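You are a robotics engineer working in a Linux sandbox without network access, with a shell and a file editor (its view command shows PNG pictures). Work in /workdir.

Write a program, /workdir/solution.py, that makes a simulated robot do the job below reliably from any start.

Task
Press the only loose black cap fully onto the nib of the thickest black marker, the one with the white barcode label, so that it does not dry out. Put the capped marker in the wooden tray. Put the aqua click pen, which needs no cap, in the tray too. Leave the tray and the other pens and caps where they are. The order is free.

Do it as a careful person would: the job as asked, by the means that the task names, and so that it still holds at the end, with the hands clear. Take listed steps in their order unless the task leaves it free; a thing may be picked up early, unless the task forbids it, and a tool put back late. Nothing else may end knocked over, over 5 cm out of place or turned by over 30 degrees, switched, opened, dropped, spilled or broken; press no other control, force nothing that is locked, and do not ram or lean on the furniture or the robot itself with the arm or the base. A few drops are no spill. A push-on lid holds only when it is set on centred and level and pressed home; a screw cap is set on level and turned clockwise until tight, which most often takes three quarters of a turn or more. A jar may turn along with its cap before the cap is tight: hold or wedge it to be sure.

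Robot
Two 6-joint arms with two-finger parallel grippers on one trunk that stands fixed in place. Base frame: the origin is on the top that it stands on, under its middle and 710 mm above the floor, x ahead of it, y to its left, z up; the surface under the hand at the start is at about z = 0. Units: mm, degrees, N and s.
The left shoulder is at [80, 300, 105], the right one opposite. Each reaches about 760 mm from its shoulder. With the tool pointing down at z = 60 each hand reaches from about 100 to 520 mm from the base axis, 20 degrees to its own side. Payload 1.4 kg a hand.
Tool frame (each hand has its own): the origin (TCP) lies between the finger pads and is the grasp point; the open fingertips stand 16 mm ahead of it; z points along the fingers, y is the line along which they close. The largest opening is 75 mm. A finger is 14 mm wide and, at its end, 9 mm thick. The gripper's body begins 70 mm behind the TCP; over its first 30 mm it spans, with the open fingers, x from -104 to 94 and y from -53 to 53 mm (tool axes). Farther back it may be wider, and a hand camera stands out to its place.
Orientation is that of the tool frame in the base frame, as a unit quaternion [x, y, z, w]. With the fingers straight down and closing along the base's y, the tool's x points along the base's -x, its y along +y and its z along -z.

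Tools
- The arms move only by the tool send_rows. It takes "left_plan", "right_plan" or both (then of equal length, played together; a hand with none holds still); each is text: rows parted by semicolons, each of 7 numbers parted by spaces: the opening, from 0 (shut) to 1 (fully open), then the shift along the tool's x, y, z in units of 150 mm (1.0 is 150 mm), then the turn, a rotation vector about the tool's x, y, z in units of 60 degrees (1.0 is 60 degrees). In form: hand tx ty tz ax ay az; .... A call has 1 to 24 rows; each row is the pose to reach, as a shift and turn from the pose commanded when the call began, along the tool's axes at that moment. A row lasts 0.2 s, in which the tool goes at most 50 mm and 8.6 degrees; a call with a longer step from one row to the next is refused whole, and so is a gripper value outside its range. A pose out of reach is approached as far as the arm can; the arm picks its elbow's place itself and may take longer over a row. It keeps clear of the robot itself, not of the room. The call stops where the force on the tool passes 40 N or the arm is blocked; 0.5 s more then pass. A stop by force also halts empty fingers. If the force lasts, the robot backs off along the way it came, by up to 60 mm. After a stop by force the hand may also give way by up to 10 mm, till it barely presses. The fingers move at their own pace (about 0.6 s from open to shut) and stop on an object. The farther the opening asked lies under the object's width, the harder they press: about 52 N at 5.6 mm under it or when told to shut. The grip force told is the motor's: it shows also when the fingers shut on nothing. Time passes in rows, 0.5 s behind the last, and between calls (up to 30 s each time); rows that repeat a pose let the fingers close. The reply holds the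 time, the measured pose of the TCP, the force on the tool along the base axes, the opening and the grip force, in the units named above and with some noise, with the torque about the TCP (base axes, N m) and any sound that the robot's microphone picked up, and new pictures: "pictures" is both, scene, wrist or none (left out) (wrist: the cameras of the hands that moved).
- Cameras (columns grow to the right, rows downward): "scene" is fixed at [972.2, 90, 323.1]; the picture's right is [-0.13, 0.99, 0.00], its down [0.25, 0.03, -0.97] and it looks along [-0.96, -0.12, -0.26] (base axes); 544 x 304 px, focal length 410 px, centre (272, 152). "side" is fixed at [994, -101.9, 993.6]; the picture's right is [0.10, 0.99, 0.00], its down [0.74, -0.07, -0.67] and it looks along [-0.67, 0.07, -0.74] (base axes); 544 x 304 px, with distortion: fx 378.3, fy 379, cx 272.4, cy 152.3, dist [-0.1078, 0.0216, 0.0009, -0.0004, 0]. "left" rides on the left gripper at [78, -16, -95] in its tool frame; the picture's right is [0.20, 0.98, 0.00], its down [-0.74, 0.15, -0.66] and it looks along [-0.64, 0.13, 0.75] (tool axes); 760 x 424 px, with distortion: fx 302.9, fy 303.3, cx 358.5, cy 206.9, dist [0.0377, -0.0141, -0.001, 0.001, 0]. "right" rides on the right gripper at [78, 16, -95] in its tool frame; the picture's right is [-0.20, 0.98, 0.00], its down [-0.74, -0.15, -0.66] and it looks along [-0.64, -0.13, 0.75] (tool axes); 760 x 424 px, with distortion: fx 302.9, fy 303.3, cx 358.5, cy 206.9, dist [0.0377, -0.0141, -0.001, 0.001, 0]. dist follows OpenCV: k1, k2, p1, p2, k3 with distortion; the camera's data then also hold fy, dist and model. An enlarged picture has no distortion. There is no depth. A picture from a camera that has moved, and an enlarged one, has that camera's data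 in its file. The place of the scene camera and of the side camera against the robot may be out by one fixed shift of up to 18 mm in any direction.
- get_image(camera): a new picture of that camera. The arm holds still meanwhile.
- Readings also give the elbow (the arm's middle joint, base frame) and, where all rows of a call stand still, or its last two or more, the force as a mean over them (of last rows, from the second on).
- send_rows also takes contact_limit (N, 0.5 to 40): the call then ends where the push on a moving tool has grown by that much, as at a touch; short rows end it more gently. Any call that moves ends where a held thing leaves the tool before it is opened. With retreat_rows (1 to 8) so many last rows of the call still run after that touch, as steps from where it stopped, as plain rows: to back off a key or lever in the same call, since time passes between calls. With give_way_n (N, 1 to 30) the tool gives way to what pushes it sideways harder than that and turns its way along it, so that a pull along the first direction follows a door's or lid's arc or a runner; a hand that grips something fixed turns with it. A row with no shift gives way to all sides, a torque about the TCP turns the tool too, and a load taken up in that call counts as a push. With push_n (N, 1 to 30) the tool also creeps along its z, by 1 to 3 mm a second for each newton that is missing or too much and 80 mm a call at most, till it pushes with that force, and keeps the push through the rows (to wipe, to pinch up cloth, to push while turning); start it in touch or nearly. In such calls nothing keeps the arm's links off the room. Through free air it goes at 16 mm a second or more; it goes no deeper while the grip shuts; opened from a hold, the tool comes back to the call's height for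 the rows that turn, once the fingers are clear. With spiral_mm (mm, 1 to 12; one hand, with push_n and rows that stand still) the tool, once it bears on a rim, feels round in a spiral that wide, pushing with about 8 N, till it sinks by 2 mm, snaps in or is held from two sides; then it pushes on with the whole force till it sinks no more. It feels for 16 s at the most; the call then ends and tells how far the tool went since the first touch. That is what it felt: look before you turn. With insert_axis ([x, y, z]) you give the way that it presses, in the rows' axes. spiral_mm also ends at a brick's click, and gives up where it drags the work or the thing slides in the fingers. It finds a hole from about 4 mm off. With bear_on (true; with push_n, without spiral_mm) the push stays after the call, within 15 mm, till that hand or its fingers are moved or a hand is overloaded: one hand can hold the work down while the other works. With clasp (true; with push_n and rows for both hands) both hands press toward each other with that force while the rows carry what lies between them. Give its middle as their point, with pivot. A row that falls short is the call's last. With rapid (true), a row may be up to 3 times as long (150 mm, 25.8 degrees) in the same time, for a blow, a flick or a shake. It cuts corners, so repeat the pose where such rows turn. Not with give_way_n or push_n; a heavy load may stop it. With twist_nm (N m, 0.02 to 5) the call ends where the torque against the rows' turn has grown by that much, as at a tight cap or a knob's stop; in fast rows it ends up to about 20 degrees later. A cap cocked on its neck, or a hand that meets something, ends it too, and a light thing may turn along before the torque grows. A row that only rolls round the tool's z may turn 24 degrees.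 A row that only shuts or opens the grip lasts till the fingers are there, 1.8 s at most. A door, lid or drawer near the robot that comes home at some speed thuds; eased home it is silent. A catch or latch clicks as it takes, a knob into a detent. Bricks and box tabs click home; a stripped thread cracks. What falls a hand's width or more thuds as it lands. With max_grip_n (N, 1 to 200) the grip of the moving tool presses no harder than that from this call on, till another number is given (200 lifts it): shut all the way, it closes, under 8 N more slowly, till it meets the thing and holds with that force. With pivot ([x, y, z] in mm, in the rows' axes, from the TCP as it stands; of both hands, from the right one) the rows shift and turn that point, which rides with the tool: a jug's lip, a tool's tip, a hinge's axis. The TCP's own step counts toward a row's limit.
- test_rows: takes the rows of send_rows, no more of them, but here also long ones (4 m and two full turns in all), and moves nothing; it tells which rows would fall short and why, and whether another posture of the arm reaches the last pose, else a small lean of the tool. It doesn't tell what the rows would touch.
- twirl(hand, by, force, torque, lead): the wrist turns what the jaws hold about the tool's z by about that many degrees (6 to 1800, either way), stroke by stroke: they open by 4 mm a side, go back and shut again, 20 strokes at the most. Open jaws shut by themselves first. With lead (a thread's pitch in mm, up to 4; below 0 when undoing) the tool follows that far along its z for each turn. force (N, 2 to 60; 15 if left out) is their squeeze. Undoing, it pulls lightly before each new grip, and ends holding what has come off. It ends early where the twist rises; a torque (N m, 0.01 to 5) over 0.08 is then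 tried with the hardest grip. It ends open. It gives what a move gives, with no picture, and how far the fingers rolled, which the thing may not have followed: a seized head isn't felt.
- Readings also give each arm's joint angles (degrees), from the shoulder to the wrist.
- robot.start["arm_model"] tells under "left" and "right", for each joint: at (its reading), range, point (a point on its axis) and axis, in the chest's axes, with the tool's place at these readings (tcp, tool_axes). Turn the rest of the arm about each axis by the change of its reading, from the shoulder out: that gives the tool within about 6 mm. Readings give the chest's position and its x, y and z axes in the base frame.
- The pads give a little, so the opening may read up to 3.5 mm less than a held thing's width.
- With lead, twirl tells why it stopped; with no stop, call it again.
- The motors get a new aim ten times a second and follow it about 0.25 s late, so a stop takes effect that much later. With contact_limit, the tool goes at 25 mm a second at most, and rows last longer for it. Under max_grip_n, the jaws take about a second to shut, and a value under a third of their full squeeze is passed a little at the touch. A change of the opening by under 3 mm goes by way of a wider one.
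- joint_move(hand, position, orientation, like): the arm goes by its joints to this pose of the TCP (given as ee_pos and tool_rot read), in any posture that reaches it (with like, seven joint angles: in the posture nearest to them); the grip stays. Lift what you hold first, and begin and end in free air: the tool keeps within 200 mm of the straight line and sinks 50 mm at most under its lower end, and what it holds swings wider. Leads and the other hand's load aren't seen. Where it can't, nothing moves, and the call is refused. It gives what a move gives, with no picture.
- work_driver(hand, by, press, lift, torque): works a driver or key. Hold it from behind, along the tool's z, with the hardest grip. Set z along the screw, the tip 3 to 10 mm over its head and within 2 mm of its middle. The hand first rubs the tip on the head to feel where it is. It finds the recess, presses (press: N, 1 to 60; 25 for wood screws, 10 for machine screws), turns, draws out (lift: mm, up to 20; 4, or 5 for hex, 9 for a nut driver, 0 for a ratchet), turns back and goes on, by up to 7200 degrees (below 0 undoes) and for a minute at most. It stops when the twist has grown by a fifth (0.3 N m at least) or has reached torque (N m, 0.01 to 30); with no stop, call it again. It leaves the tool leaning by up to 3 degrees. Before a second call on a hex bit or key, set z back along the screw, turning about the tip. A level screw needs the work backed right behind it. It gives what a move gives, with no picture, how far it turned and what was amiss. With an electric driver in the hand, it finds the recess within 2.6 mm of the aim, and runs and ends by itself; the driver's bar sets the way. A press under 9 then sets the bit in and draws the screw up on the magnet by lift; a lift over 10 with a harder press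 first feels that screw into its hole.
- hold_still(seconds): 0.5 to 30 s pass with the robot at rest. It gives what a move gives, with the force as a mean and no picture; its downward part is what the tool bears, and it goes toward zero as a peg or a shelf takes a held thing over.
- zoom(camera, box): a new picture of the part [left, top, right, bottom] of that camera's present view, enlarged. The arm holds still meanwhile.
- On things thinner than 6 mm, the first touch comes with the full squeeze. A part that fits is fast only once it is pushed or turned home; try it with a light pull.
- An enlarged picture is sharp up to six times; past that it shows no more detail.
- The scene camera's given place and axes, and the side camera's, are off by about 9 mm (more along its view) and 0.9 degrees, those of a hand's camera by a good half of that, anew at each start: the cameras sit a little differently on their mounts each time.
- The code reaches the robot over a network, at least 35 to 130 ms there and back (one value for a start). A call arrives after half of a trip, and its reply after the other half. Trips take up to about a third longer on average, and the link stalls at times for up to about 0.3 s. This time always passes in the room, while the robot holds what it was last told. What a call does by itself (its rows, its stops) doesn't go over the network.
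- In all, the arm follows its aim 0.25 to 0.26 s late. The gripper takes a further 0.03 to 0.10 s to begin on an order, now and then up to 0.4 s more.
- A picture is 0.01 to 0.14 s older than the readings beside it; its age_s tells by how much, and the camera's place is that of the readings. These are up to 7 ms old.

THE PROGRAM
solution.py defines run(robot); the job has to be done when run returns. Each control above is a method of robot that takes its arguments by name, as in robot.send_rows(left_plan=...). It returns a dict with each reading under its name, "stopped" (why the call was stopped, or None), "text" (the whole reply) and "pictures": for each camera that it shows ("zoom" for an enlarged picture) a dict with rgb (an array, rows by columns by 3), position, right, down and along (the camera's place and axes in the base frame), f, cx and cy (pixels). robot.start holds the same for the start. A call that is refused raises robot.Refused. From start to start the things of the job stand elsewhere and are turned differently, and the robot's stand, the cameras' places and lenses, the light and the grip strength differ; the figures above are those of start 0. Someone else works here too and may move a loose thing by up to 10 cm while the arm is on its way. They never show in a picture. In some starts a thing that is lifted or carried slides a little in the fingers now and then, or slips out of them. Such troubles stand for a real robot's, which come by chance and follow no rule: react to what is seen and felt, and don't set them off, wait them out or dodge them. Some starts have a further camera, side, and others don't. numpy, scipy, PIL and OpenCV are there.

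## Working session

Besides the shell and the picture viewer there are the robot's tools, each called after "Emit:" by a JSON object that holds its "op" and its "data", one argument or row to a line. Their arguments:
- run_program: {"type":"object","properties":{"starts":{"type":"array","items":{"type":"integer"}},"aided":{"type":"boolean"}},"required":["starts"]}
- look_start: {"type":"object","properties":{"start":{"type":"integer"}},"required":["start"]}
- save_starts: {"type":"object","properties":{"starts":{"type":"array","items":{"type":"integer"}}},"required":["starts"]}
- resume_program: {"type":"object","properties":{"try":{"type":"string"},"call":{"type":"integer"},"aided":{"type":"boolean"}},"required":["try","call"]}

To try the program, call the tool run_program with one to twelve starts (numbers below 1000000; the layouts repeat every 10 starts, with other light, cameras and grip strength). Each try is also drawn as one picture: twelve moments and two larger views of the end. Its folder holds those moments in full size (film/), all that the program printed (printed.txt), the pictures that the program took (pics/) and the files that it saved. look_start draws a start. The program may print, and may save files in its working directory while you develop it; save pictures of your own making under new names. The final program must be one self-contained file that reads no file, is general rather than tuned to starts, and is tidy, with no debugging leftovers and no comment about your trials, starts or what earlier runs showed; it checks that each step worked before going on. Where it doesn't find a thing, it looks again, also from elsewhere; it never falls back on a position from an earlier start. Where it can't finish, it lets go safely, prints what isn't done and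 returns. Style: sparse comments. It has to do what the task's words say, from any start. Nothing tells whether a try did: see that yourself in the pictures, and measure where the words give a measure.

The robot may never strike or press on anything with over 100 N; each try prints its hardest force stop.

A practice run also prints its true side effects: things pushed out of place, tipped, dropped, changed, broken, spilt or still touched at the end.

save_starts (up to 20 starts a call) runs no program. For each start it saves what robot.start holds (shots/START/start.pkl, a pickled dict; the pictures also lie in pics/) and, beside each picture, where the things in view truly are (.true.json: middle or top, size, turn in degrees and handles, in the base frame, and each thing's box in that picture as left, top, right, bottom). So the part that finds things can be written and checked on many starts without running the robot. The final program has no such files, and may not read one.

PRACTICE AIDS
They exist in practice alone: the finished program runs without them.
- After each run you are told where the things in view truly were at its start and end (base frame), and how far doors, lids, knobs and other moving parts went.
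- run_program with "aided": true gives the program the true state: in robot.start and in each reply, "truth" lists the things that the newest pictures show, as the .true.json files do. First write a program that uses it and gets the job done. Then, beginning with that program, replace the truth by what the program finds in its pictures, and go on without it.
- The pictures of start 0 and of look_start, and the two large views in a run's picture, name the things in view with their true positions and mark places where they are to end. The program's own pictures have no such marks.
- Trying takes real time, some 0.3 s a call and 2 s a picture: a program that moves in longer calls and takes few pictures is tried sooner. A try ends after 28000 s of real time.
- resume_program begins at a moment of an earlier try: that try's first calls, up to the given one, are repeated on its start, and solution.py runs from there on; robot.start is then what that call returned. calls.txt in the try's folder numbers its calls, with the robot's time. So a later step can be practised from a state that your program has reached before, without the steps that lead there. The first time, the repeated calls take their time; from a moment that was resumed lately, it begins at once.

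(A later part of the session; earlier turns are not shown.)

View /workdir/v/scene.png

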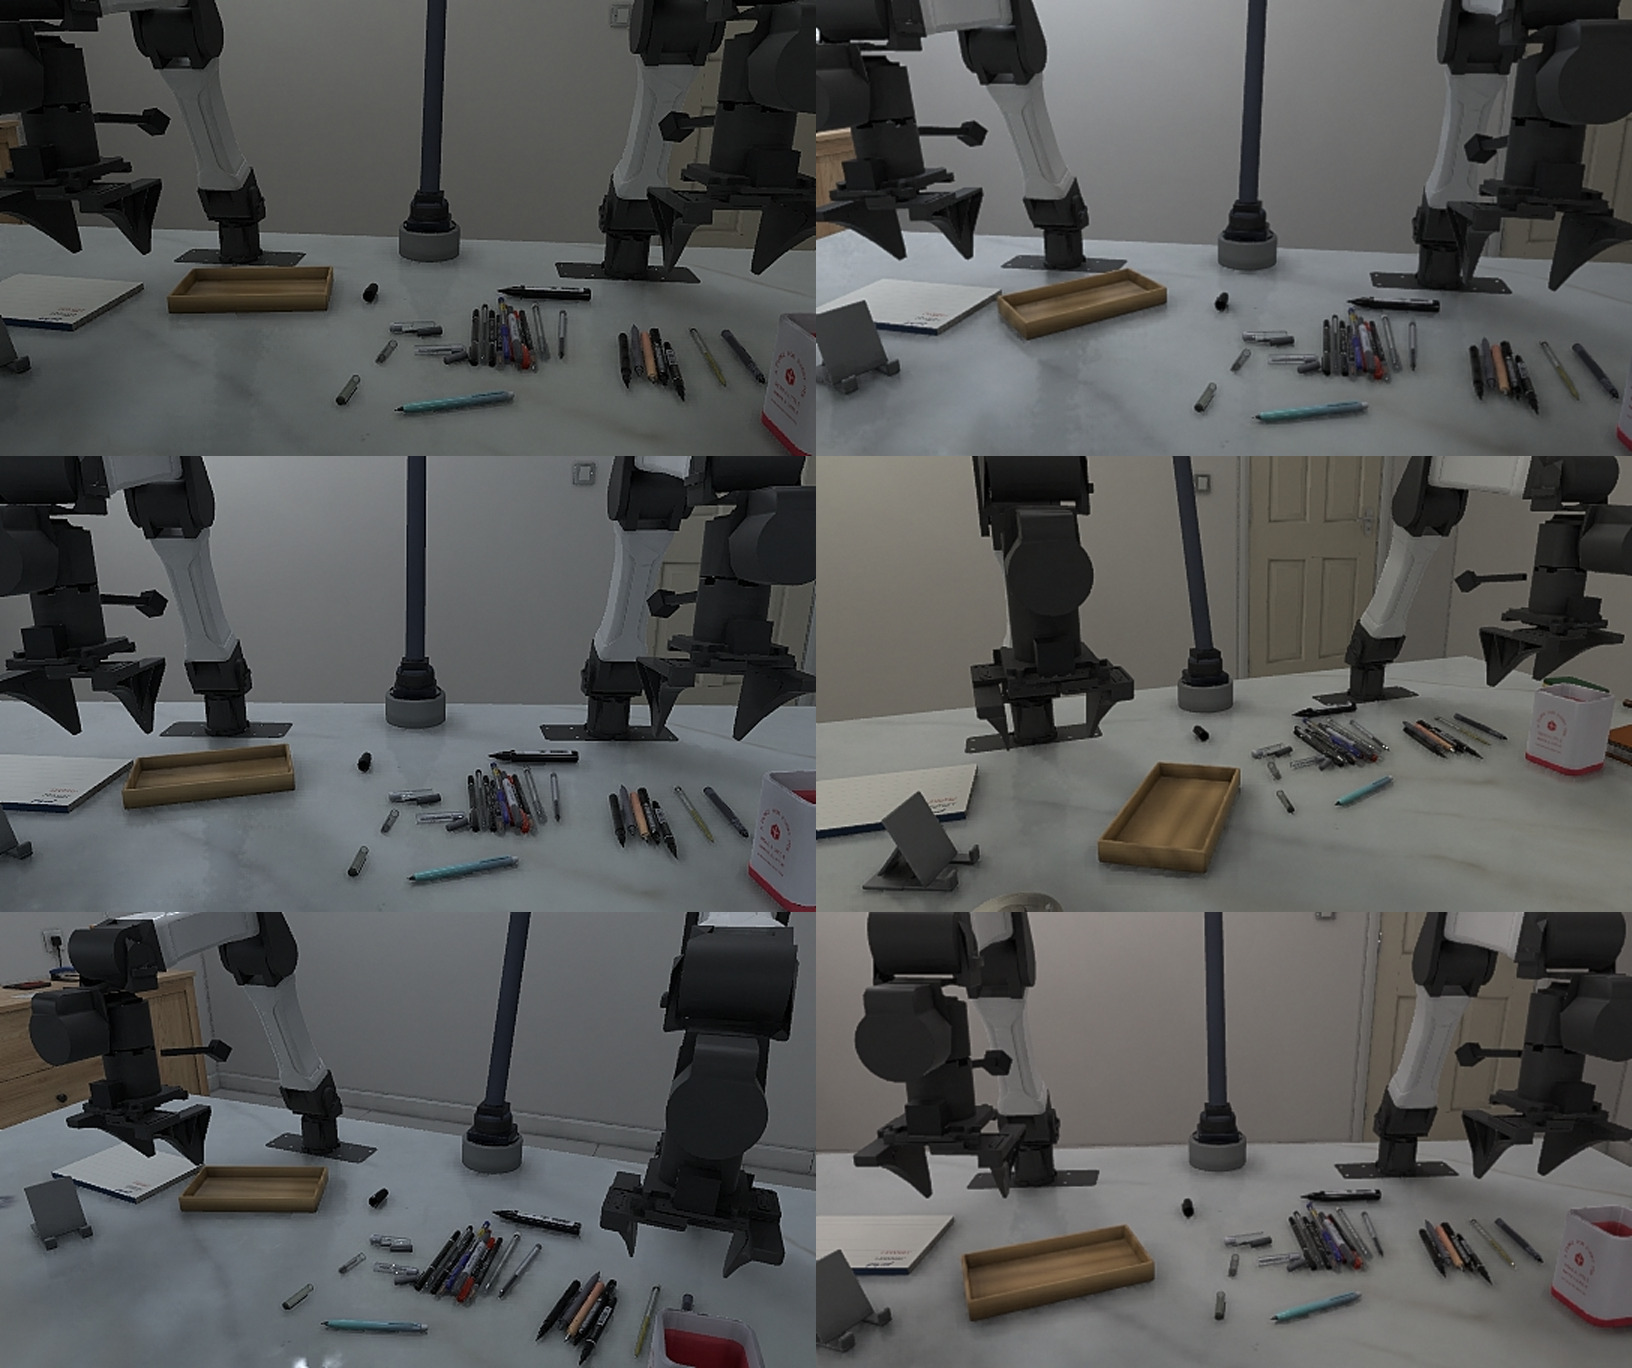

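View /workdir/v/side.png

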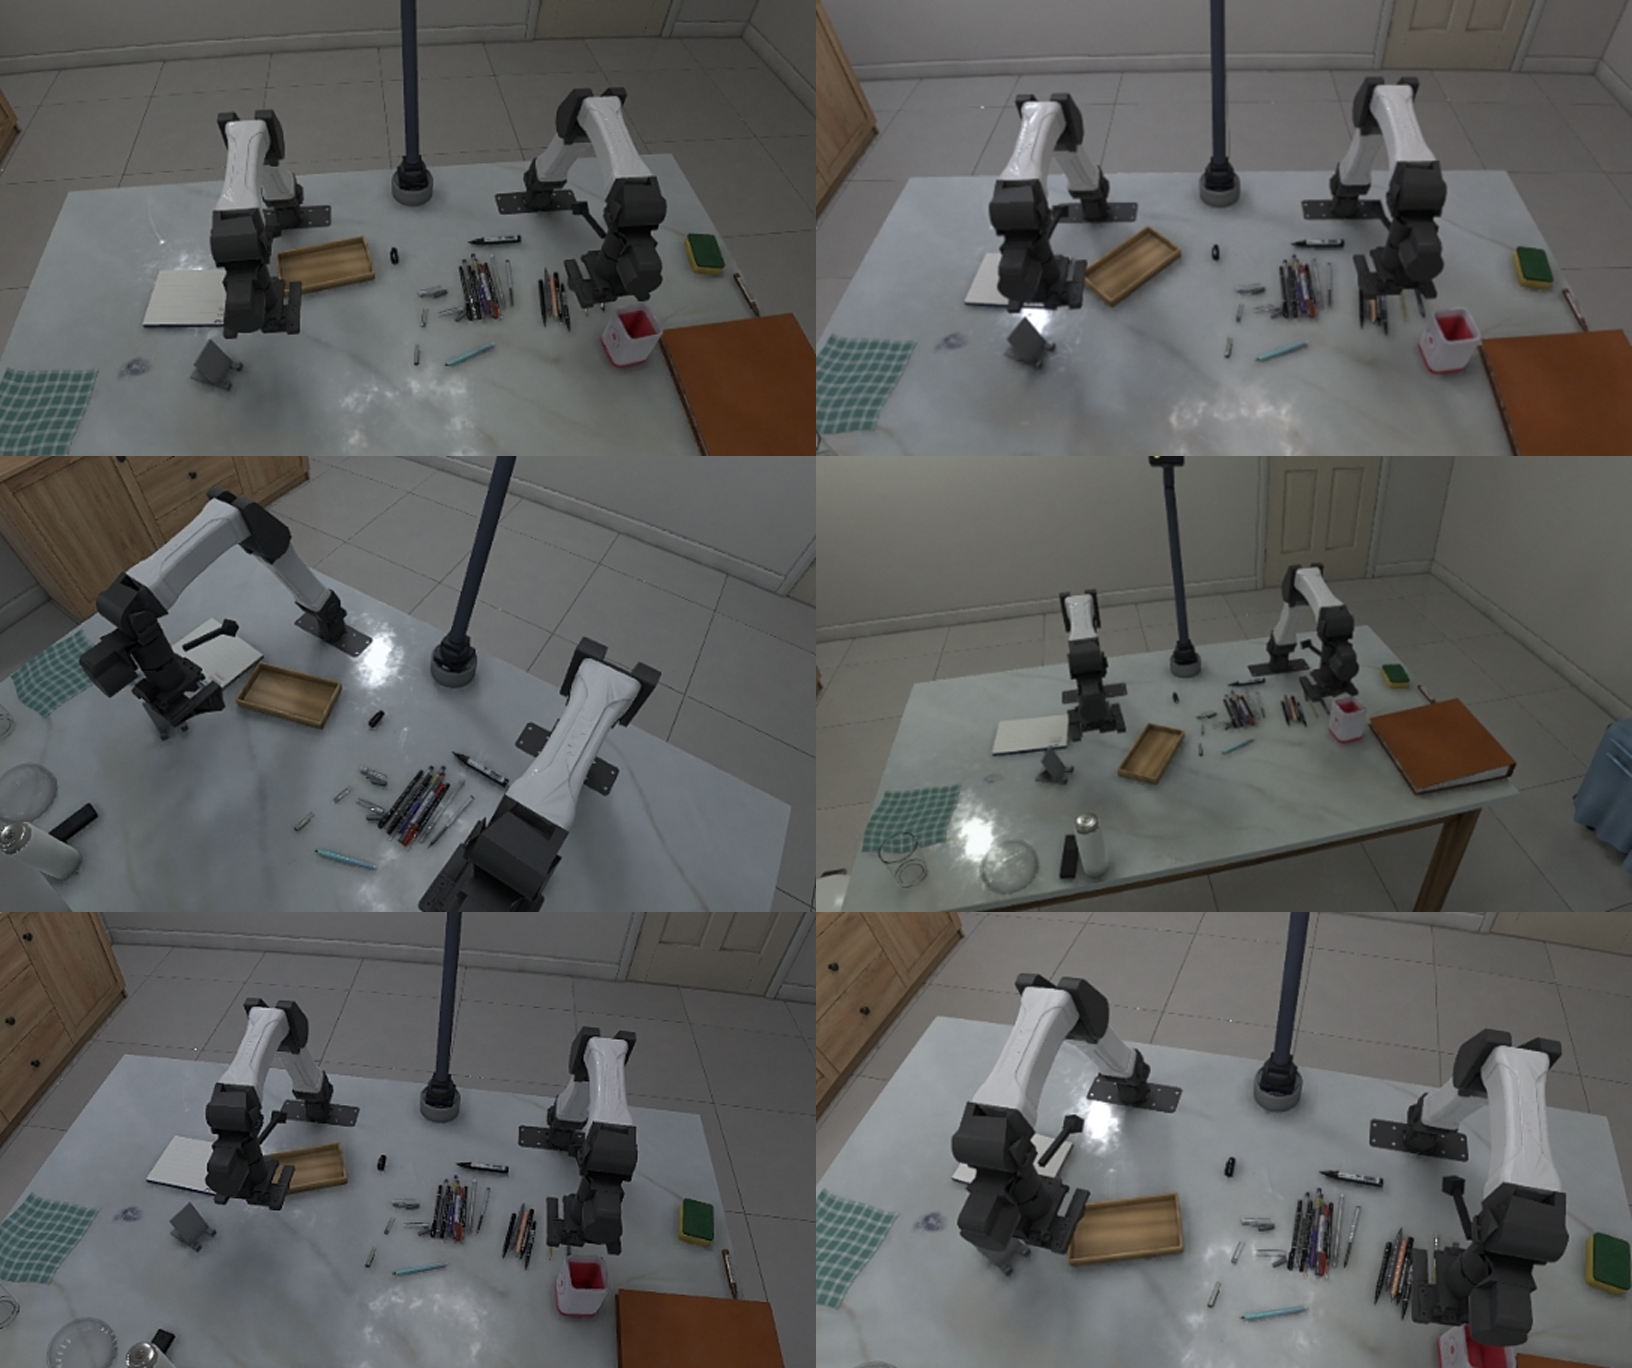

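```bash
cd /workdir; python3 -c "
import json,glob,pickle
names=set()
for s in range(20):
    seen={}
    for f in glob.glob(f'shots/{s}/pics/*.true.json'):
        for t in json.load(open(f))['things']:
            seen[t['name']]=t
    names|=set(seen)
    st=pickle.load(open(f'shots/{s}/start.pkl','rb'))
    print('---',s,list(st['pictures']),st['left_ee_pos'],st['right_ee_pos'], st['pictures']['scene']['position'],st['pictures']['scene']['f'],st['pictures']['left']['f'])
    for n,t in seen.items():
        if any(k in n for k in ['thick','aqua','tray','black cap']) or 'size' not in t: print('   ',{k:v for k,v in t.items() if k not in ('box','foot_top_z','size','tilt')})
print(names)
"
```

```text
--- 0 ['scene', 'right', 'left', 'side'] [398.0, 297.2, 135.0] [398.5, -297.2, 131.2] [972.2  90.  323.1] 409.8 302.9
    {'name': 'thick black marker', 'centre': [180.0, 169.0, 8.0], 'yaw': -180.0}
    {'name': 'wooden pen tray', 'centre': [220.0, -214.0, 12.0], 'yaw': 99.0}
    {'name': 'aqua click pen', 'centre': [460.0, 64.0, 5.0], 'yaw': -160.0}
--- 1 ['scene', 'right', 'left', 'side'] [397.4, 297.5, 132.8] [398.9, -297.2, 131.0] [972.8 110.1 321. ] 407.3 302.9
    {'name': 'thick black marker', 'centre': [180.0, 219.0, 8.0], 'yaw': -180.0}
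    {'name': 'wooden pen tray', 'centre': [239.0, -195.0, 12.0], 'yaw': 136.0}
    {'name': 'aqua click pen', 'centre': [460.0, 114.0, 5.0], 'yaw': -160.0}
--- 2 ['scene', 'right', 'left', 'side'] [397.0, 297.2, 133.2] [396.9, -297.3, 131.5] [995.6  42.1 333.7] 417.6 302.9
    {'name': 'thick black marker', 'centre': [180.0, 169.0, 8.0], 'yaw': -180.0}
    {'name': 'wooden pen tray', 'centre': [260.0, -250.0, 12.0], 'yaw': -73.0}
    {'name': 'aqua click pen', 'centre': [460.0, 64.0, 5.0], 'yaw': -160.0}
--- 3 ['scene', 'right', 'left', 'side'] [398.9, 297.3, 130.8] [399.9, -297.6, 130.8] [ 965.1 -327.2  340.6] 394.3 302.9
    {'name': 'thick black marker', 'centre': [130.0, 169.0, 8.0], 'yaw': -180.0}
    {'name': 'wooden pen tray', 'centre': [387.0, -165.0, 12.0], 'yaw': -32.0}
    {'name': 'aqua click pen', 'centre': [410.0, 64.0, 5.0], 'yaw': -160.0}
    {'name': 'pen button', 'centre': [391.0, 117.0, 4.0], 'moves': 'slides', 'axis': [0.34, -0.94, 0.0], 'now': -0.0, 'shut_open': [0.0, 5.0]}
--- 4 ['scene', 'right', 'left', 'side'] [396.9, 297.2, 132.1] [397.5, -297.6, 131.3] [922.6 269.3 441.2] 417.6 302.9
    {'name': 'thick black marker', 'centre': [180.0, 119.0, 8.0], 'yaw': -180.0}
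    {'name': 'wooden pen tray', 'centre': [256.0, -290.0, 12.0], 'yaw': 112.0}
    {'name': 'aqua click pen', 'centre': [460.0, 14.0, 5.0], 'yaw': -160.0}
--- 5 ['scene', 'right', 'left', 'side'] [398.0, 297.2, 138.3] [398.1, -297.8, 131.2] [1023.3  -99.1  391.7] 417.6 302.9
    {'name': 'thick black marker', 'centre': [180.0, 169.0, 8.0], 'yaw': -180.0}
    {'name': 'wooden pen tray', 'centre': [368.0, -218.0, 12.0], 'yaw': 110.0}
    {'name': 'aqua click pen', 'centre': [460.0, 64.0, 5.0], 'yaw': -160.0}
--- 6 ['scene', 'right', 'left', 'side'] [397.0, 297.4, 132.7] [399.5, -297.2, 130.9] [1002.7  -66.9  498.6] 417.6 302.9
    {'name': 'thick black marker', 'centre': [180.0, 169.0, 8.0], 'yaw': -180.0}
    {'name': 'wooden pen tray', 'centre': [391.0, -208.0, 12.0], 'yaw': 14.0}
    {'name': 'aqua click pen', 'centre': [460.0, 64.0, 5.0], 'yaw': -160.0}
--- 7 ['scene', 'right', 'left', 'side'] [396.0, 297.2, 132.0] [398.4, -298.1, 131.1] [1349.8   22.5  466.7] 417.6 302.9
    {'name': 'thick black marker', 'centre': [180.0, 169.0, 8.0], 'yaw': -180.0}
    {'name': 'wooden pen tray', 'centre': [293.0, -252.0, 12.0], 'yaw': -123.0}
    {'name': 'aqua click pen', 'centre': [460.0, 64.0, 5.0], 'yaw': -160.0}
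--- 8 ['scene', 'right', 'left', 'side'] [399.8, 297.3, 118.8] [399.1, -297.5, 130.9] [1038.5 -176.5  370.7] 417.6 302.9
    {'name': 'thick black marker', 'centre': [180.0, 169.0, 8.0], 'yaw': -180.0}
    {'name': 'wooden pen tray', 'centre': [425.0, -163.0, 12.0], 'yaw': -156.0}
    {'name': 'aqua click pen', 'centre': [460.0, 64.0, 5.0], 'yaw': -160.0}
--- 9 ['scene', 'right', 'left', 'side'] [398.8, 297.3, 131.7] [398.3, -297.8, 130.9] [ 977.5 -283.5  391.8] 393.7 302.9
    {'name': 'thick black marker', 'centre': [180.0, 169.0, 8.0], 'yaw': -180.0}
    {'name': 'wooden pen tray', 'centre': [428.0, -146.0, 12.0], 'yaw': -10.0}
    {'name': 'aqua click pen', 'centre': [460.0, 64.0, 5.0], 'yaw': -160.0}
--- 10 ['scene', 'right', 'left', 'side'] [398.2, 297.2, 134.8] [398.8, -297.3, 131.1] [1321.5   30.5  390.5] 417.6 302.9
    {'name': 'thick black marker', 'centre': [180.0, 169.0, 8.0], 'yaw': -180.0}
    {'name': 'wooden pen tray', 'centre': [220.0, -214.0, 12.0], 'yaw': 99.0}
    {'name': 'aqua click pen', 'centre': [460.0, 64.0, 5.0], 'yaw': -160.0}
--- 11 ['scene', 'right', 'left', 'side'] [397.2, 297.3, 132.9] [398.8, -297.2, 131.0] [ 945.4 -129.1  421.2] 412.7 302.9
    {'name': 'thick black marker', 'centre': [180.0, 219.0, 8.0], 'yaw': -180.0}
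    {'name': 'wooden pen tray', 'centre': [239.0, -195.0, 12.0], 'yaw': 136.0}
    {'name': 'aqua click pen', 'centre': [460.0, 114.0, 5.0], 'yaw': -160.0}
--- 12 ['scene', 'right', 'left', 'side'] [396.9, 297.2, 133.3] [397.1, -297.3, 131.6] [975.2 -73.3 424.1] 416.3 302.9
    {'name': 'thick black marker', 'centre': [180.0, 169.0, 8.0], 'yaw': -180.0}
    {'name': 'wooden pen tray', 'centre': [260.0, -250.0, 12.0], 'yaw': -73.0}
    {'name': 'aqua click pen', 'centre': [460.0, 64.0, 5.0], 'yaw': -160.0}
--- 13 ['scene', 'right', 'left', 'side'] [399.0, 297.4, 130.9] [400.0, -297.5, 131.0] [ 957.1 -251.   467.2] 395.3 302.9
    {'name': 'thick black marker', 'centre': [130.0, 169.0, 8.0], 'yaw': -180.0}
    {'name': 'wooden pen tray', 'centre': [387.0, -165.0, 12.0], 'yaw': -32.0}
    {'name': 'aqua click pen', 'centre': [410.0, 64.0, 5.0], 'yaw': -160.0}
    {'name': 'pen button', 'centre': [391.0, 117.0, 4.0], 'moves': 'slides', 'axis': [0.34, -0.94, 0.0], 'now': -0.0, 'shut_open': [0.0, 5.0]}
--- 14 ['scene', 'right', 'left', 'side'] [397.1, 297.3, 132.1] [397.4, -297.4, 131.3] [1284.2  229.3  562. ] 417.6 302.9
    {'name': 'thick black marker', 'centre': [180.0, 119.0, 8.0], 'yaw': -180.0}
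    {'name': 'wooden pen tray', 'centre': [256.0, -290.0, 12.0], 'yaw': 112.0}
    {'name': 'aqua click pen', 'centre': [460.0, 14.0, 5.0], 'yaw': -160.0}
--- 15 ['scene', 'right', 'left', 'side'] [397.7, 297.0, 138.3] [398.4, -297.7, 130.8] [1331.2  320.2  416.9] 417.6 302.9
    {'name': 'thick black marker', 'centre': [180.0, 169.0, 8.0], 'yaw': -180.0}
    {'name': 'wooden pen tray', 'centre': [368.0, -218.0, 12.0], 'yaw': 110.0}
    {'name': 'aqua click pen', 'centre': [460.0, 64.0, 5.0], 'yaw': -160.0}
--- 16 ['scene', 'right', 'left', 'side'] [397.2, 297.5, 132.8] [399.4, -297.3, 131.0] [1002.7 -289.8  327.4] 399.1 302.9
    {'name': 'thick black marker', 'centre': [180.0, 169.0, 8.0], 'yaw': -180.0}
    {'name': 'wooden pen tray', 'centre': [391.0, -208.0, 12.0], 'yaw': 14.0}
    {'name': 'aqua click pen', 'centre': [460.0, 64.0, 5.0], 'yaw': -160.0}
--- 17 ['scene', 'right', 'left', 'side'] [396.1, 297.3, 132.3] [398.5, -298.0, 131.0] [1021.7 -131.5  303.1] 417.6 302.9
    {'name': 'thick black marker', 'centre': [180.0, 169.0, 8.0], 'yaw': -180.0}
    {'name': 'wooden pen tray', 'centre': [293.0, -252.0, 12.0], 'yaw': -123.0}
    {'name': 'aqua click pen', 'centre': [460.0, 64.0, 5.0], 'yaw': -160.0}
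--- 18 ['scene', 'right', 'left', 'side'] [399.4, 297.3, 118.4] [398.7, -297.4, 131.0] [1021.2  256.8  350.2] 417.6 302.9
    {'name': 'thick black marker', 'centre': [180.0, 169.0, 8.0], 'yaw': -180.0}
    {'name': 'wooden pen tray', 'centre': [425.0, -163.0, 12.0], 'yaw': -156.0}
    {'name': 'aqua click pen', 'centre': [460.0, 64.0, 5.0], 'yaw': -160.0}
--- 19 ['scene', 'right', 'left', 'side'] [399.0, 297.3, 131.8] [398.7, -298.0, 130.8] [996.1 206.3 412.1] 417.6 302.9
    {'name': 'thick black marker', 'centre': [180.0, 169.0, 8.0], 'yaw': -180.0}
    {'name': 'wooden pen tray', 'centre': [428.0, -146.0, 12.0], 'yaw': -10.0}
    {'name': 'aqua click pen', 'centre': [460.0, 64.0, 5.0], 'yaw': -160.0}
{'long double marker cap', 'grey rollerball pen', 'frosted gel pen', 'phone stand', 'white gel pen cap', 'aqua click pen', 'grey twin-tip pen', 'thick black marker', 'black brush pen', 'long grey twin marker cap', 'wooden pen tray', 'black sign pen', 'olive gel pen', 'peach gel pen', 'charcoal pencil guard', 'pen holder', 'pen button', 'long red twin marker cap', 'black double marker'}
```

```bash
cd /workdir; python3 -c "
import cv2,numpy as np
ims=[cv2.imread(f'shots/{s}/pics/000_scene.png') for s in range(6,18)]
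cv2.imwrite(f'v/scene.png',np.vstack([np.hstack(ims[i:i+3]) for i in (0,3,6,9)]))
"
```

```text
(no output)
```

View /workdir/v/scene.png

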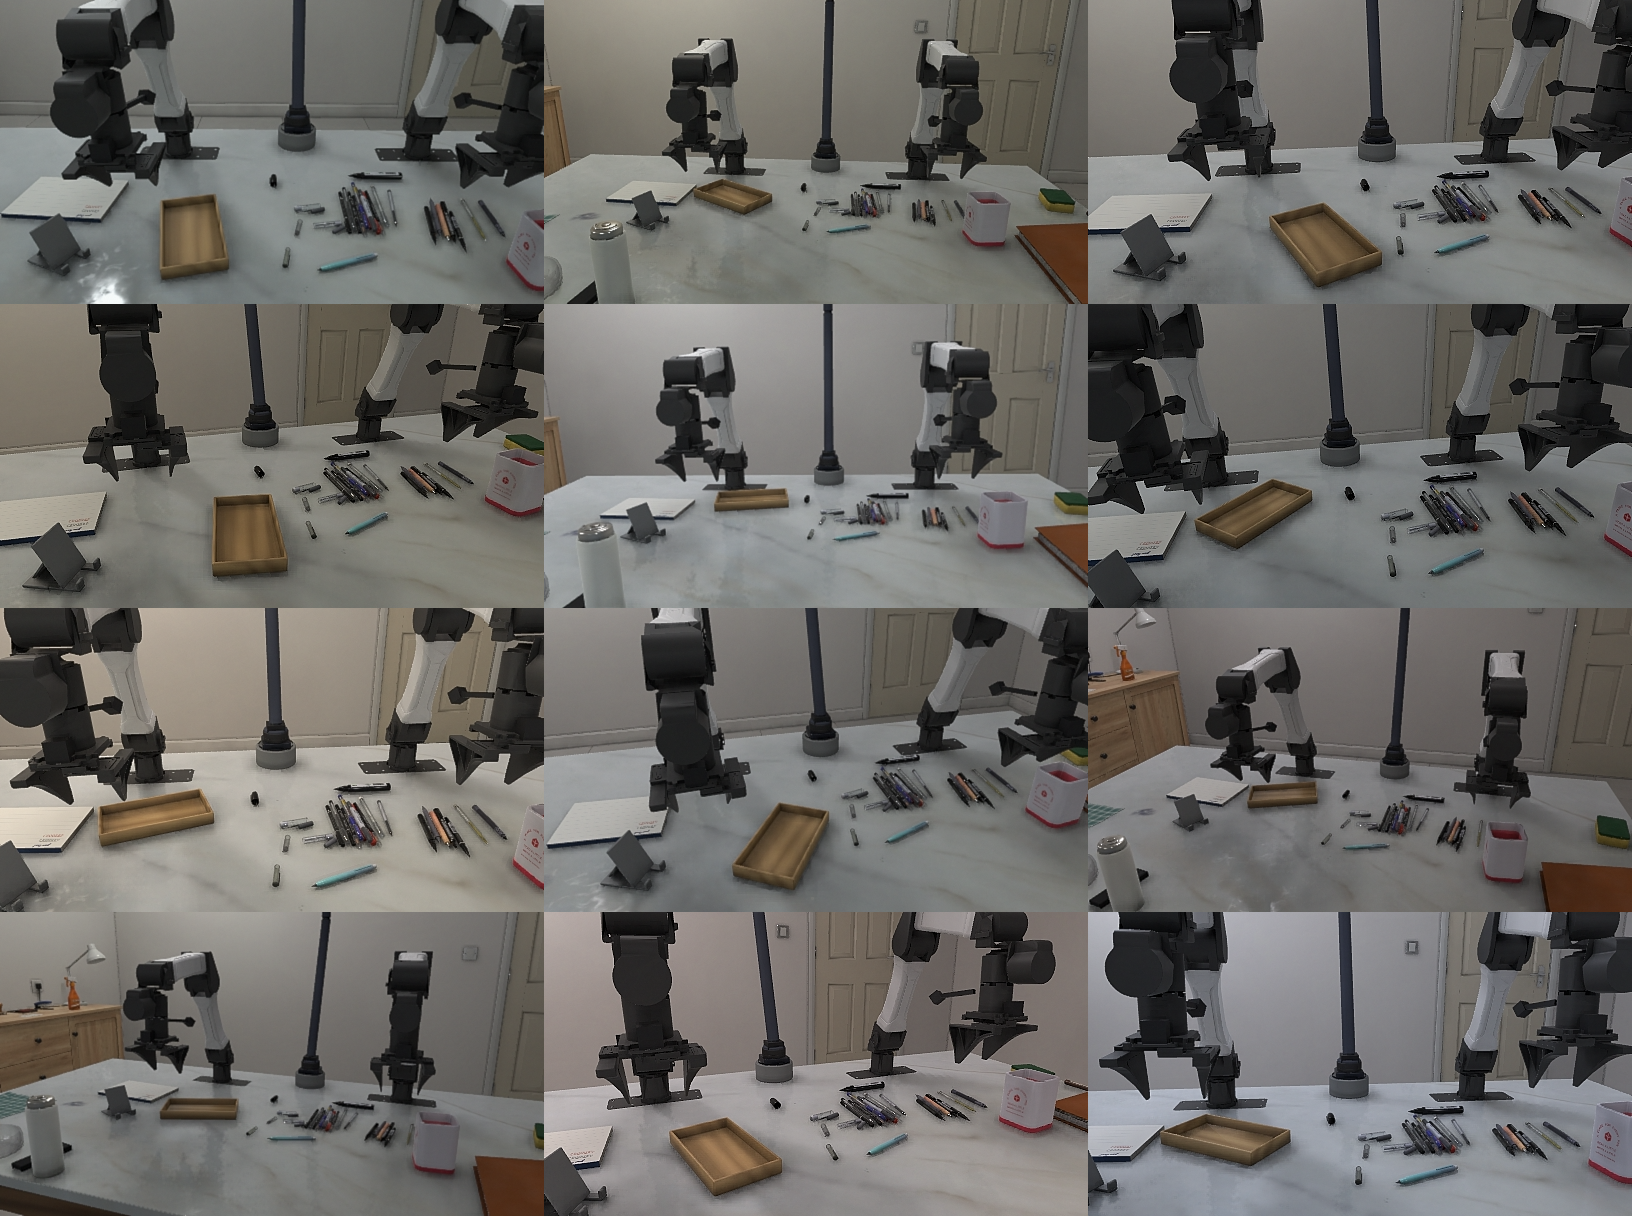

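```bash
cd /workdir; cat > lib.py <<'EOF'
import numpy as np, cv2, pickle, os
from scipy.spatial.transform import Rotation as Rot
np.set_printoptions(precision=2, suppress=True, linewidth=160)
def unit(v): v=np.asarray(v,float); return v/np.linalg.norm(v)
def down(az,tilt=0):
    x=np.array([np.cos(np.radians(az)),np.sin(np.radians(az)),0]); z=np.array([0,0,-1.]); R=np.column_stack([x,np.cross(z,x),z])
    return R@Rot.from_euler('y',tilt,degrees=True).as_matrix()
class Bot:
    def __init__(s,robot):
        s.r=robot; s.last=dict(robot.start); s.open={h:min(1,robot.start[h+'_finger_gap']/75) for h in('left','right')}; s.log=[]
    def up(s,r):
        s.last.update({k:v for k,v in r.items() if k!='pictures'}); return r
    def pose(s,h): return np.array(s.last[h+'_ee_pos'],float),Rot.from_quat(s.last[h+'_tool_rot']).as_matrix()
    def move(s,goals,step=35,turn=7,hold=0,**kw):
        d={}
        for h,(p,R) in goals.items():
            p0,R0=s.pose(h)
            if p is None: p=p0
            if R is None: R=R0
            d[h]=(R0.T@(np.asarray(p)-p0),Rot.from_matrix(R0.T@R).as_rotvec(degrees=True))
        n=int(max(max(np.ceil(np.linalg.norm(t)/step),np.ceil(np.linalg.norm(a)/turn),1) for t,a in d.values()))
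        if n+hold>24:
            mid={}
            for h,(t,a) in d.items():
                p0,R0=s.pose(h); mid[h]=(p0+R0@t/2,R0@Rot.from_rotvec(a/2,degrees=True).as_matrix())
            s.move(mid,step,turn,**kw); return s.move(goals,step,turn,hold,**kw)
        plans={h+'_plan':'; '.join(' '.join('%.5f'%v for v in [s.open[h],*(t*min(1,i/n)/150),*(a*min(1,i/n)/60)]) for i in range(1,n+1+hold)) for h,(t,a) in d.items()}
        r=s.up(s.r.send_rows(**plans,**kw))
        if r['stopped']: print('STOP',r['stopped'])
        return r
    def grip(s,h,o,**kw):
        s.open[h]=o
        return s.up(s.r.send_rows(**{h+'_plan':'%.4f 0 0 0 0 0 0'%o},**kw))
    def show(s,h,tag=''):
        L=s.last; print(tag,h,'t',L['t'],L[h+'_ee_pos'],'F',L[h+'_wrist_force'],'gap',L[h+'_finger_gap'],L[h+'_grip_force'],'q',L[h+'_joint angles'])
    def pic(s,c,box=None,tag=None):
        r=s.up(s.r.get_image(camera=c) if box is None else s.r.zoom(camera=c,box=[int(v) for v in box]))
        p=r['pictures'][c if box is None else 'zoom']
        s.log.append((tag,c,r))
        return p
    def save(s): pickle.dump(s.log,open('log.pkl','wb'))
def project(p,X):
    X=np.atleast_2d(X)-p['position']; c=np.stack([X@p['right'],X@p['down'],X@p['along']],-1)
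    K=np.array([[p['f'],0,p['cx']],[0,p.get('fy',p['f']),p['cy']],[0,0,1.]])
    return cv2.projectPoints(c,np.zeros(3),np.zeros(3),K,np.array(p.get('dist',np.zeros(5)),float))[0][:,0]
EOF
cat > solution.py <<'EOF'
import os,sys
print(os.getcwd(),os.listdir('.'))
sys.path.insert(0,'/workdir')
from lib import *
def run(robot):
    b=Bot(robot)
    sc=robot.start['pictures']['scene']
    for X in ([215,-50,8],[180,169,8],[460,64,5]):
        u,v=project(sc,X)[0]
        p=b.pic('scene',[u-45,v-25,u+45,v+25]); print(p['rgb'].shape,p['f'],p['cx'],p['cy'])
        print([ (t['name'],t['centre'],t.get('size'),t.get('yaw')) for t in b.last.get('truth',[]) if 'cap' in t['name']])
    print(b.last['text'])
    r=b.move({'left':([250,190,120],down(150)),'right':([250,-60,100],down(215))},pictures='both')
    print(r['text'])
    print(r['truth'])
    for h in ('left','right'): b.show(h)
    r=b.move({'left':([200,170,70],down(130)),'right':([215,-50,50],down(200))},pictures='both')
    for h in ('left','right'): b.show(h)
    print(r['truth'])
    p=b.pic('right',[280,100,480,300]); print(p['rgb'].shape,p['f'],p['cx'],p['cy'])
    p=b.pic('left',[200,50,560,300]); print(p['rgb'].shape,p['f'],p['cx'],p['cy'])
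EOF
```

```text
(no output)
```

Emit:
{"op": "run_program", "data": {
  "starts": [0],
  "aided": true
}}

```text
start 0: the program ran to its end; ended at 4 s after 7 calls; force stops 0; side effects: none; picture: runs/002_start0/film.png
truly, at the start (base frame, mm): thick black marker middle [180.0, 169.0, 8.0], turned -180.0 degrees; wooden pen tray middle [220.0, -214.0, 12.0], turned 99.0 degrees; aqua click pen middle [460.0, 64.0, 5.0], turned -160.0 degrees; black brush pen middle [373.0, 284.0, 5.0], turned -98.0 degrees; black double marker middle [367.0, 272.0, 5.0], turned -99.0 degrees; pen holder middle [477.0, 376.0, 51.0], turned -83.0 degrees; peach gel pen middle [346.0, 265.0, 5.0], turned -99.0 degrees; black sign pen middle [357.0, 239.0, 5.0], turned -99.0 degrees; grey twin-tip pen middle [337.0, 256.0, 4.0], turned -100.0 degrees; olive gel pen middle [333.0, 329.0, 4.0], turned -94.0 degrees; long double marker cap middle [302.0, 283.0, 6.0], turned 81.0 degrees; grey rollerball pen middle [334.0, 365.0, 5.0], turned -92.0 degrees; phone stand middle [452.0, -423.0, 37.0], turned -114.0 degrees; white gel pen cap middle [340.0, 156.0, 4.0], turned -90.0 degrees; charcoal pencil guard middle [369.0, 143.0, 4.0], turned -88.0 degrees; frosted gel pen middle [300.0, 181.0, 4.0], turned -97.0 degrees
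truly, at the end (base frame, mm): thick black marker middle [180.0, 169.0, 8.0], turned -180.0 degrees; wooden pen tray middle [310.0, -215.0, 12.0], turned 96.0 degrees; aqua click pen middle [460.0, 64.0, 5.0], turned -160.0 degrees; thick marker cap middle [201.0, -61.0, 7.0], turned -90.0 degrees; short grey twin marker cap middle [260.0, 124.0, 11.0], turned 92.0 degrees; short red twin marker cap middle [258.0, 130.0, 4.0], turned 92.0 degrees; white gel pen middle [286.0, 156.0, 4.0], turned -90.0 degrees; short fine liner cap middle [256.0, 101.0, 4.0], turned 90.0 degrees; rollerball cap middle [304.0, 8.0, 5.0], turned 12.0 degrees; frosted gel pen middle [300.0, 181.0, 4.0], turned -97.0 degrees; blue gel pen middle [290.0, 114.0, 9.0], turned -89.0 degrees; red gel pen middle [293.0, 120.0, 4.0], turned -88.0 degrees; black charcoal pencil middle [308.0, 141.0, 4.0], turned -88.0 degrees; short black twin marker cap middle [258.0, 82.0, 4.0], turned 90.0 degrees; clipped twin-tip pen cap middle [313.0, 22.0, 5.0], turned -158.0 degrees; black gel pen middle [298.0, 92.0, 4.0], turned -90.0 degrees
truly, parts that move: broad pen nib turns from 0 (shut) to 2 (open) degrees: 0 at the start, 0 to 0 on the way, 0 at the end
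 0.0 q [43.9, -6.9, 0.0, 123.2, 63.6, 90.3, -4.6]
 right t 4.1 [216.1, -49.3, 49.5] F [1.5, 1.8, 0.5] gap 74.8 0.0 q [53.4, 15.2, 0.0, 104.7, 60.2, 90.1, 33.3]
[{'name': 'thick black marker', 'centre': [180.0, 169.0, 8.0], 'size': [16.0, 16.0, 122.0], 'yaw': -180.0, 'tilt': 90, 'foot_top_z': [0.0, 16.0]}, {'name': 'wooden pen tray', 'centre': [281.0, -215.0, 12.0], 'size': [200.0, 110.0, 24.0], 'yaw': 98.0, 'tilt': 0, 'foot_top_z': [0.0, 24.0]}, {'name': 'aqua click pen', 'centre': [460.0, 64.0, 5.0], 'size': [9.0, 11.0, 105.0], 'yaw': -160.0, 'tilt': 90, 'foot_top_z': [0.0, 11.0]}, {'name': 'thick marker cap', 'centre': [201.0, -61.0, 7.0], 'size': [17.0, 15.0, 38.0], 'yaw': -90.0, 'tilt': 91, 'foot_top_z': [-1.0, 15.0]}, {'name': 'short grey twin marker cap', 'centre': [260.0, 124.0, 11.0], 'size': [9.0, 9.0, 27.0], 'yaw': 92.0, 'tilt': 90, 'foot_top_z': [6.0, 16.0]}, {'name': 'short red twin marker cap', 'centre': [258.0, 130.0, 4.0], 'size': [9.0, 9.0, 27.0], 'yaw': 92.0, 'tilt': 90, 'foot_top_z': [0.0, 9.0]}, {'name': 'white gel pen', 'centre': [286.0, 156.0, 4.0], 'size': [8.0, 8.0, 135.0], 'yaw': -90.0, 'tilt': 90, 'foot_top_z': [0.0, 9.0]}, {'name': 'short fine liner cap', 'centre': [256.0, 101.0, 4.0], 'size': [8.0, 8.0, 27.0], 'yaw': 90.0, 'tilt': 90, 'foot_top_z': [0.0, 8.0]}, {'name': 'rollerball cap', 'centre': [304.0, 8.0, 5.0], 'size': [14.0, 12.0, 54.0], 'yaw': 12.0, 'tilt': 90, 'foot_top_z': [-3.0, 14.0]}, {'name': 'frosted gel pen', 'centre': [300.0, 181.0, 4.0], 'size': [8.0, 8.0, 127.0], 'yaw': -97.0, 'tilt': 90, 'foot_top_z': [0.0, 9.0]}, {'name': 'blue gel pen', 'centre': [290.0, 114.0, 9.0], 'size': [8.0, 8.0, 147.0], 'yaw': -89.0, 'tilt': 91, 'foot_top_z': [4.0, 15.0]}, {'name': 'red gel pen', 'centre': [293.0, 120.0, 4.0], 'size': [8.0, 8.0, 134.0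], 'yaw': -88.0, 'tilt': 90, 'foot_top_z': [0.0, 8.0]}, {'name': 'black charcoal pencil', 'centre': [308.0, 141.0, 4.0], 'size': [8.0, 8.0, 139.0], 'yaw': -88.0, 'tilt': 90, 'foot_top_z': [0.0, 8.0]}, {'name': 'short black twin marker cap', 'centre': [258.0, 82.0, 4.0], 'size': [9.0, 8.0, 27.0], 'yaw': 90.0, 'tilt': 90, 'foot_top_z': [0.0, 8.0]}, {'name': 'clipped twin-tip pen cap', 'centre': [313.0, 22.0, 5.0], 'size': [12.0, 9.0, 42.0], 'yaw': -158.0, 'tilt': 90, 'foot_top_z': [0.0, 10.0]}, {'name': 'black gel pen', 'centre': [298.0, 92.0, 4.0], 'size': [8.0, 8.0, 142.0], 'yaw': -90.0, 'tilt': 90, 'foot_top_z': [0.0, 8.0]}]
(422, 760, 3) 641.9 335.1 224.9
(422, 760, 3) 515.4 344.9 263.7
```

```bash
cd /workdir; ls -R runs/002_start0; head -c 3000 runs/002_start0/printed.txt | cut -c1-400; cat runs/002_start0/calls.txt | cut -c1-200
```

```text
runs/002_start0:
calls.txt
film
film.png
pics
printed.txt
solution.py

runs/002_start0/film:
00_0s.png
01_0s.png
02_3s.png
03_3s.png
04_3s.png
05_3s.png
06_4s.png
07_4s.png
08_4s.png
09_4s.png
10_4s.png
11_4s.png

runs/002_start0/pics:
000_left.json
000_left.png
000_right.json
000_right.png
000_scene.json
000_scene.png
000_side.json
000_side.png
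001_zoom.json
001_zoom.png
002_zoom.json
002_zoom.png
003_zoom.json
003_zoom.png
004_left.json
004_left.png
004_right.json
004_right.png
004_scene.json
004_scene.png
005_left.json
005_left.png
005_right.json
005_right.png
005_scene.json
005_scene.png
006_zoom.json
006_zoom.png
007_zoom.json
007_zoom.png
/workdir/runs/002_start0 ['.link', 'solution.py', 'printed.txt', 'pics']
(304, 544, 3) 2476.9 405.0 -168.4
[('long double marker cap', [302.0, 283.0, 6.0], [11.0, 12.0, 42.0], 81.0), ('white gel pen cap', [340.0, 156.0, 4.0], [11.0, 9.0, 44.0], -90.0)]
(304, 544, 3) 2476.9 -253.9 -162.3
[('long double marker cap', [302.0, 283.0, 6.0], [11.0, 12.0, 42.0], 81.0), ('white gel pen cap', [340.0, 156.0, 4.0], [11.0, 9.0, 44.0], -90.0)]
(304, 544, 3) 2476.9 108.8 -603.6
[('long double marker cap', [302.0, 283.0, 6.0], [11.0, 12.0, 42.0], 81.0), ('white gel pen cap', [340.0, 156.0, 4.0], [11.0, 9.0, 44.0], -90.0)]
6.04 times; it has an f, cx and cy of its own
t: 2.7
left_ee_pos: [250.5, 190.4, 119.3]
left_tool_rot: [0.262, 0.965, -0.002, -0.002]
left_wrist_force: [2.3, -1.5, 1.1]
left_torque: [0.04, 0.01, -0.02]
left_finger_gap: 75.2
left_grip_force: 0.0
left_joint angles: [29.8, -1.6, 0.0, 107.5, 74.3, 89.7, -0.5]
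left_elbow: [72.6, 295.1, 368.2]
right_ee_pos: [248.2, -61.7, 100.7]
right_tool_rot: [-0.302, 0.953, 0.002, -0.002]
right_wrist_force: [-1.9, -3.0, -0.4]
right_torque: [0.0, 0.02, 0.07]
right_finger_gap: 74.8
right_grip_force: 0.0
right_joint angles: [49.5, 16.5, 0.0, 91.2, 72.4, 89.7, 14.3]
right_elbow: [122.7, -227.8, 357.9]
left joints allow a turn about the tool's z of: [120.0, -120.0]
right joints allow a turn about the tool's z of: [100.0, -140.0]
chest position: [0.0, -0.1, 104.9]
chest axes: [[1.0, 0.0, 0.0], [0.0, 1.0, 0.0], [0.0, 0.0, 1.0]]
[{'name': 'thick black marker', 'centre': [180.0, 169.0, 8.0], 'size': [16.0, 16.0, 122.0], 'yaw': -180.0, 'tilt': 90, 'foot_top_z': [0.0, 16.0]}, {'name': 'wooden pen tray', 'centre': [220.0, -214.0, 12.0], 'size': [200.0, 110.0, 24.0], 'yaw': 99.0, 'tilt': 0, 'foot_top_z': [0.0, 24.0]}, {'name': 'aqua click pen', 'centre': [460.0, 64.0, 5.0], 'size': [9.0, 11.0, 105.0], 'yaw': -160.0, 'tilt': 90
1 0.2 s zoom
2 0.2 s zoom
3 0.3 s zoom
4 2.7 s send_rows
5 4.1 s send_rows
6 4.2 s zoom
7 4.3 s zoom
```

```bash
cd /workdir; cat > mont.py <<'EOF'
import sys,cv2,numpy as np
def mont(files,cols=2,w=760,out='v/m.png',gain=1.0):
    ims=[]
    for f in files:
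        im=cv2.imread(f) if isinstance(f,str) else f
        im=cv2.resize(im,(w,int(w*im.shape[0]/im.shape[1])),interpolation=cv2.INTER_AREA if w<im.shape[1] else cv2.INTER_CUBIC)
        if gain!=1: im=(255*(im/255.)**(1/gain)).astype(np.uint8)
        if isinstance(f,str): cv2.putText(im,f.split('/')[-1][:-4]+' '+(f.split('/')[1] if f.count('/')>1 else ''),(4,14),0,.45,(0,255,255),1)
        ims.append(im)
    H=max(i.shape[0] for i in ims)
    ims=[np.pad(i,((0,H-i.shape[0]),(0,0),(0,0))) for i in ims]
    while len(ims)%cols: ims.append(ims[0]*0)
    cv2.imwrite(out,np.vstack([np.hstack(ims[i:i+cols]) for i in range(0,len(ims),cols)]))
if __name__=='__main__': mont(sys.argv[4:],int(sys.argv[1]),int(sys.argv[2]),gain=float(sys.argv[3]))
EOF
P=runs/002_start0/pics; python3 mont.py 2 760 1.5 $P/001_zoom.png $P/002_zoom.png $P/005_left.png $P/005_right.png $P/007_zoom.png $P/006_zoom.png $P/003_zoom.png $P/005_scene.png
```

```text
(no output)
```

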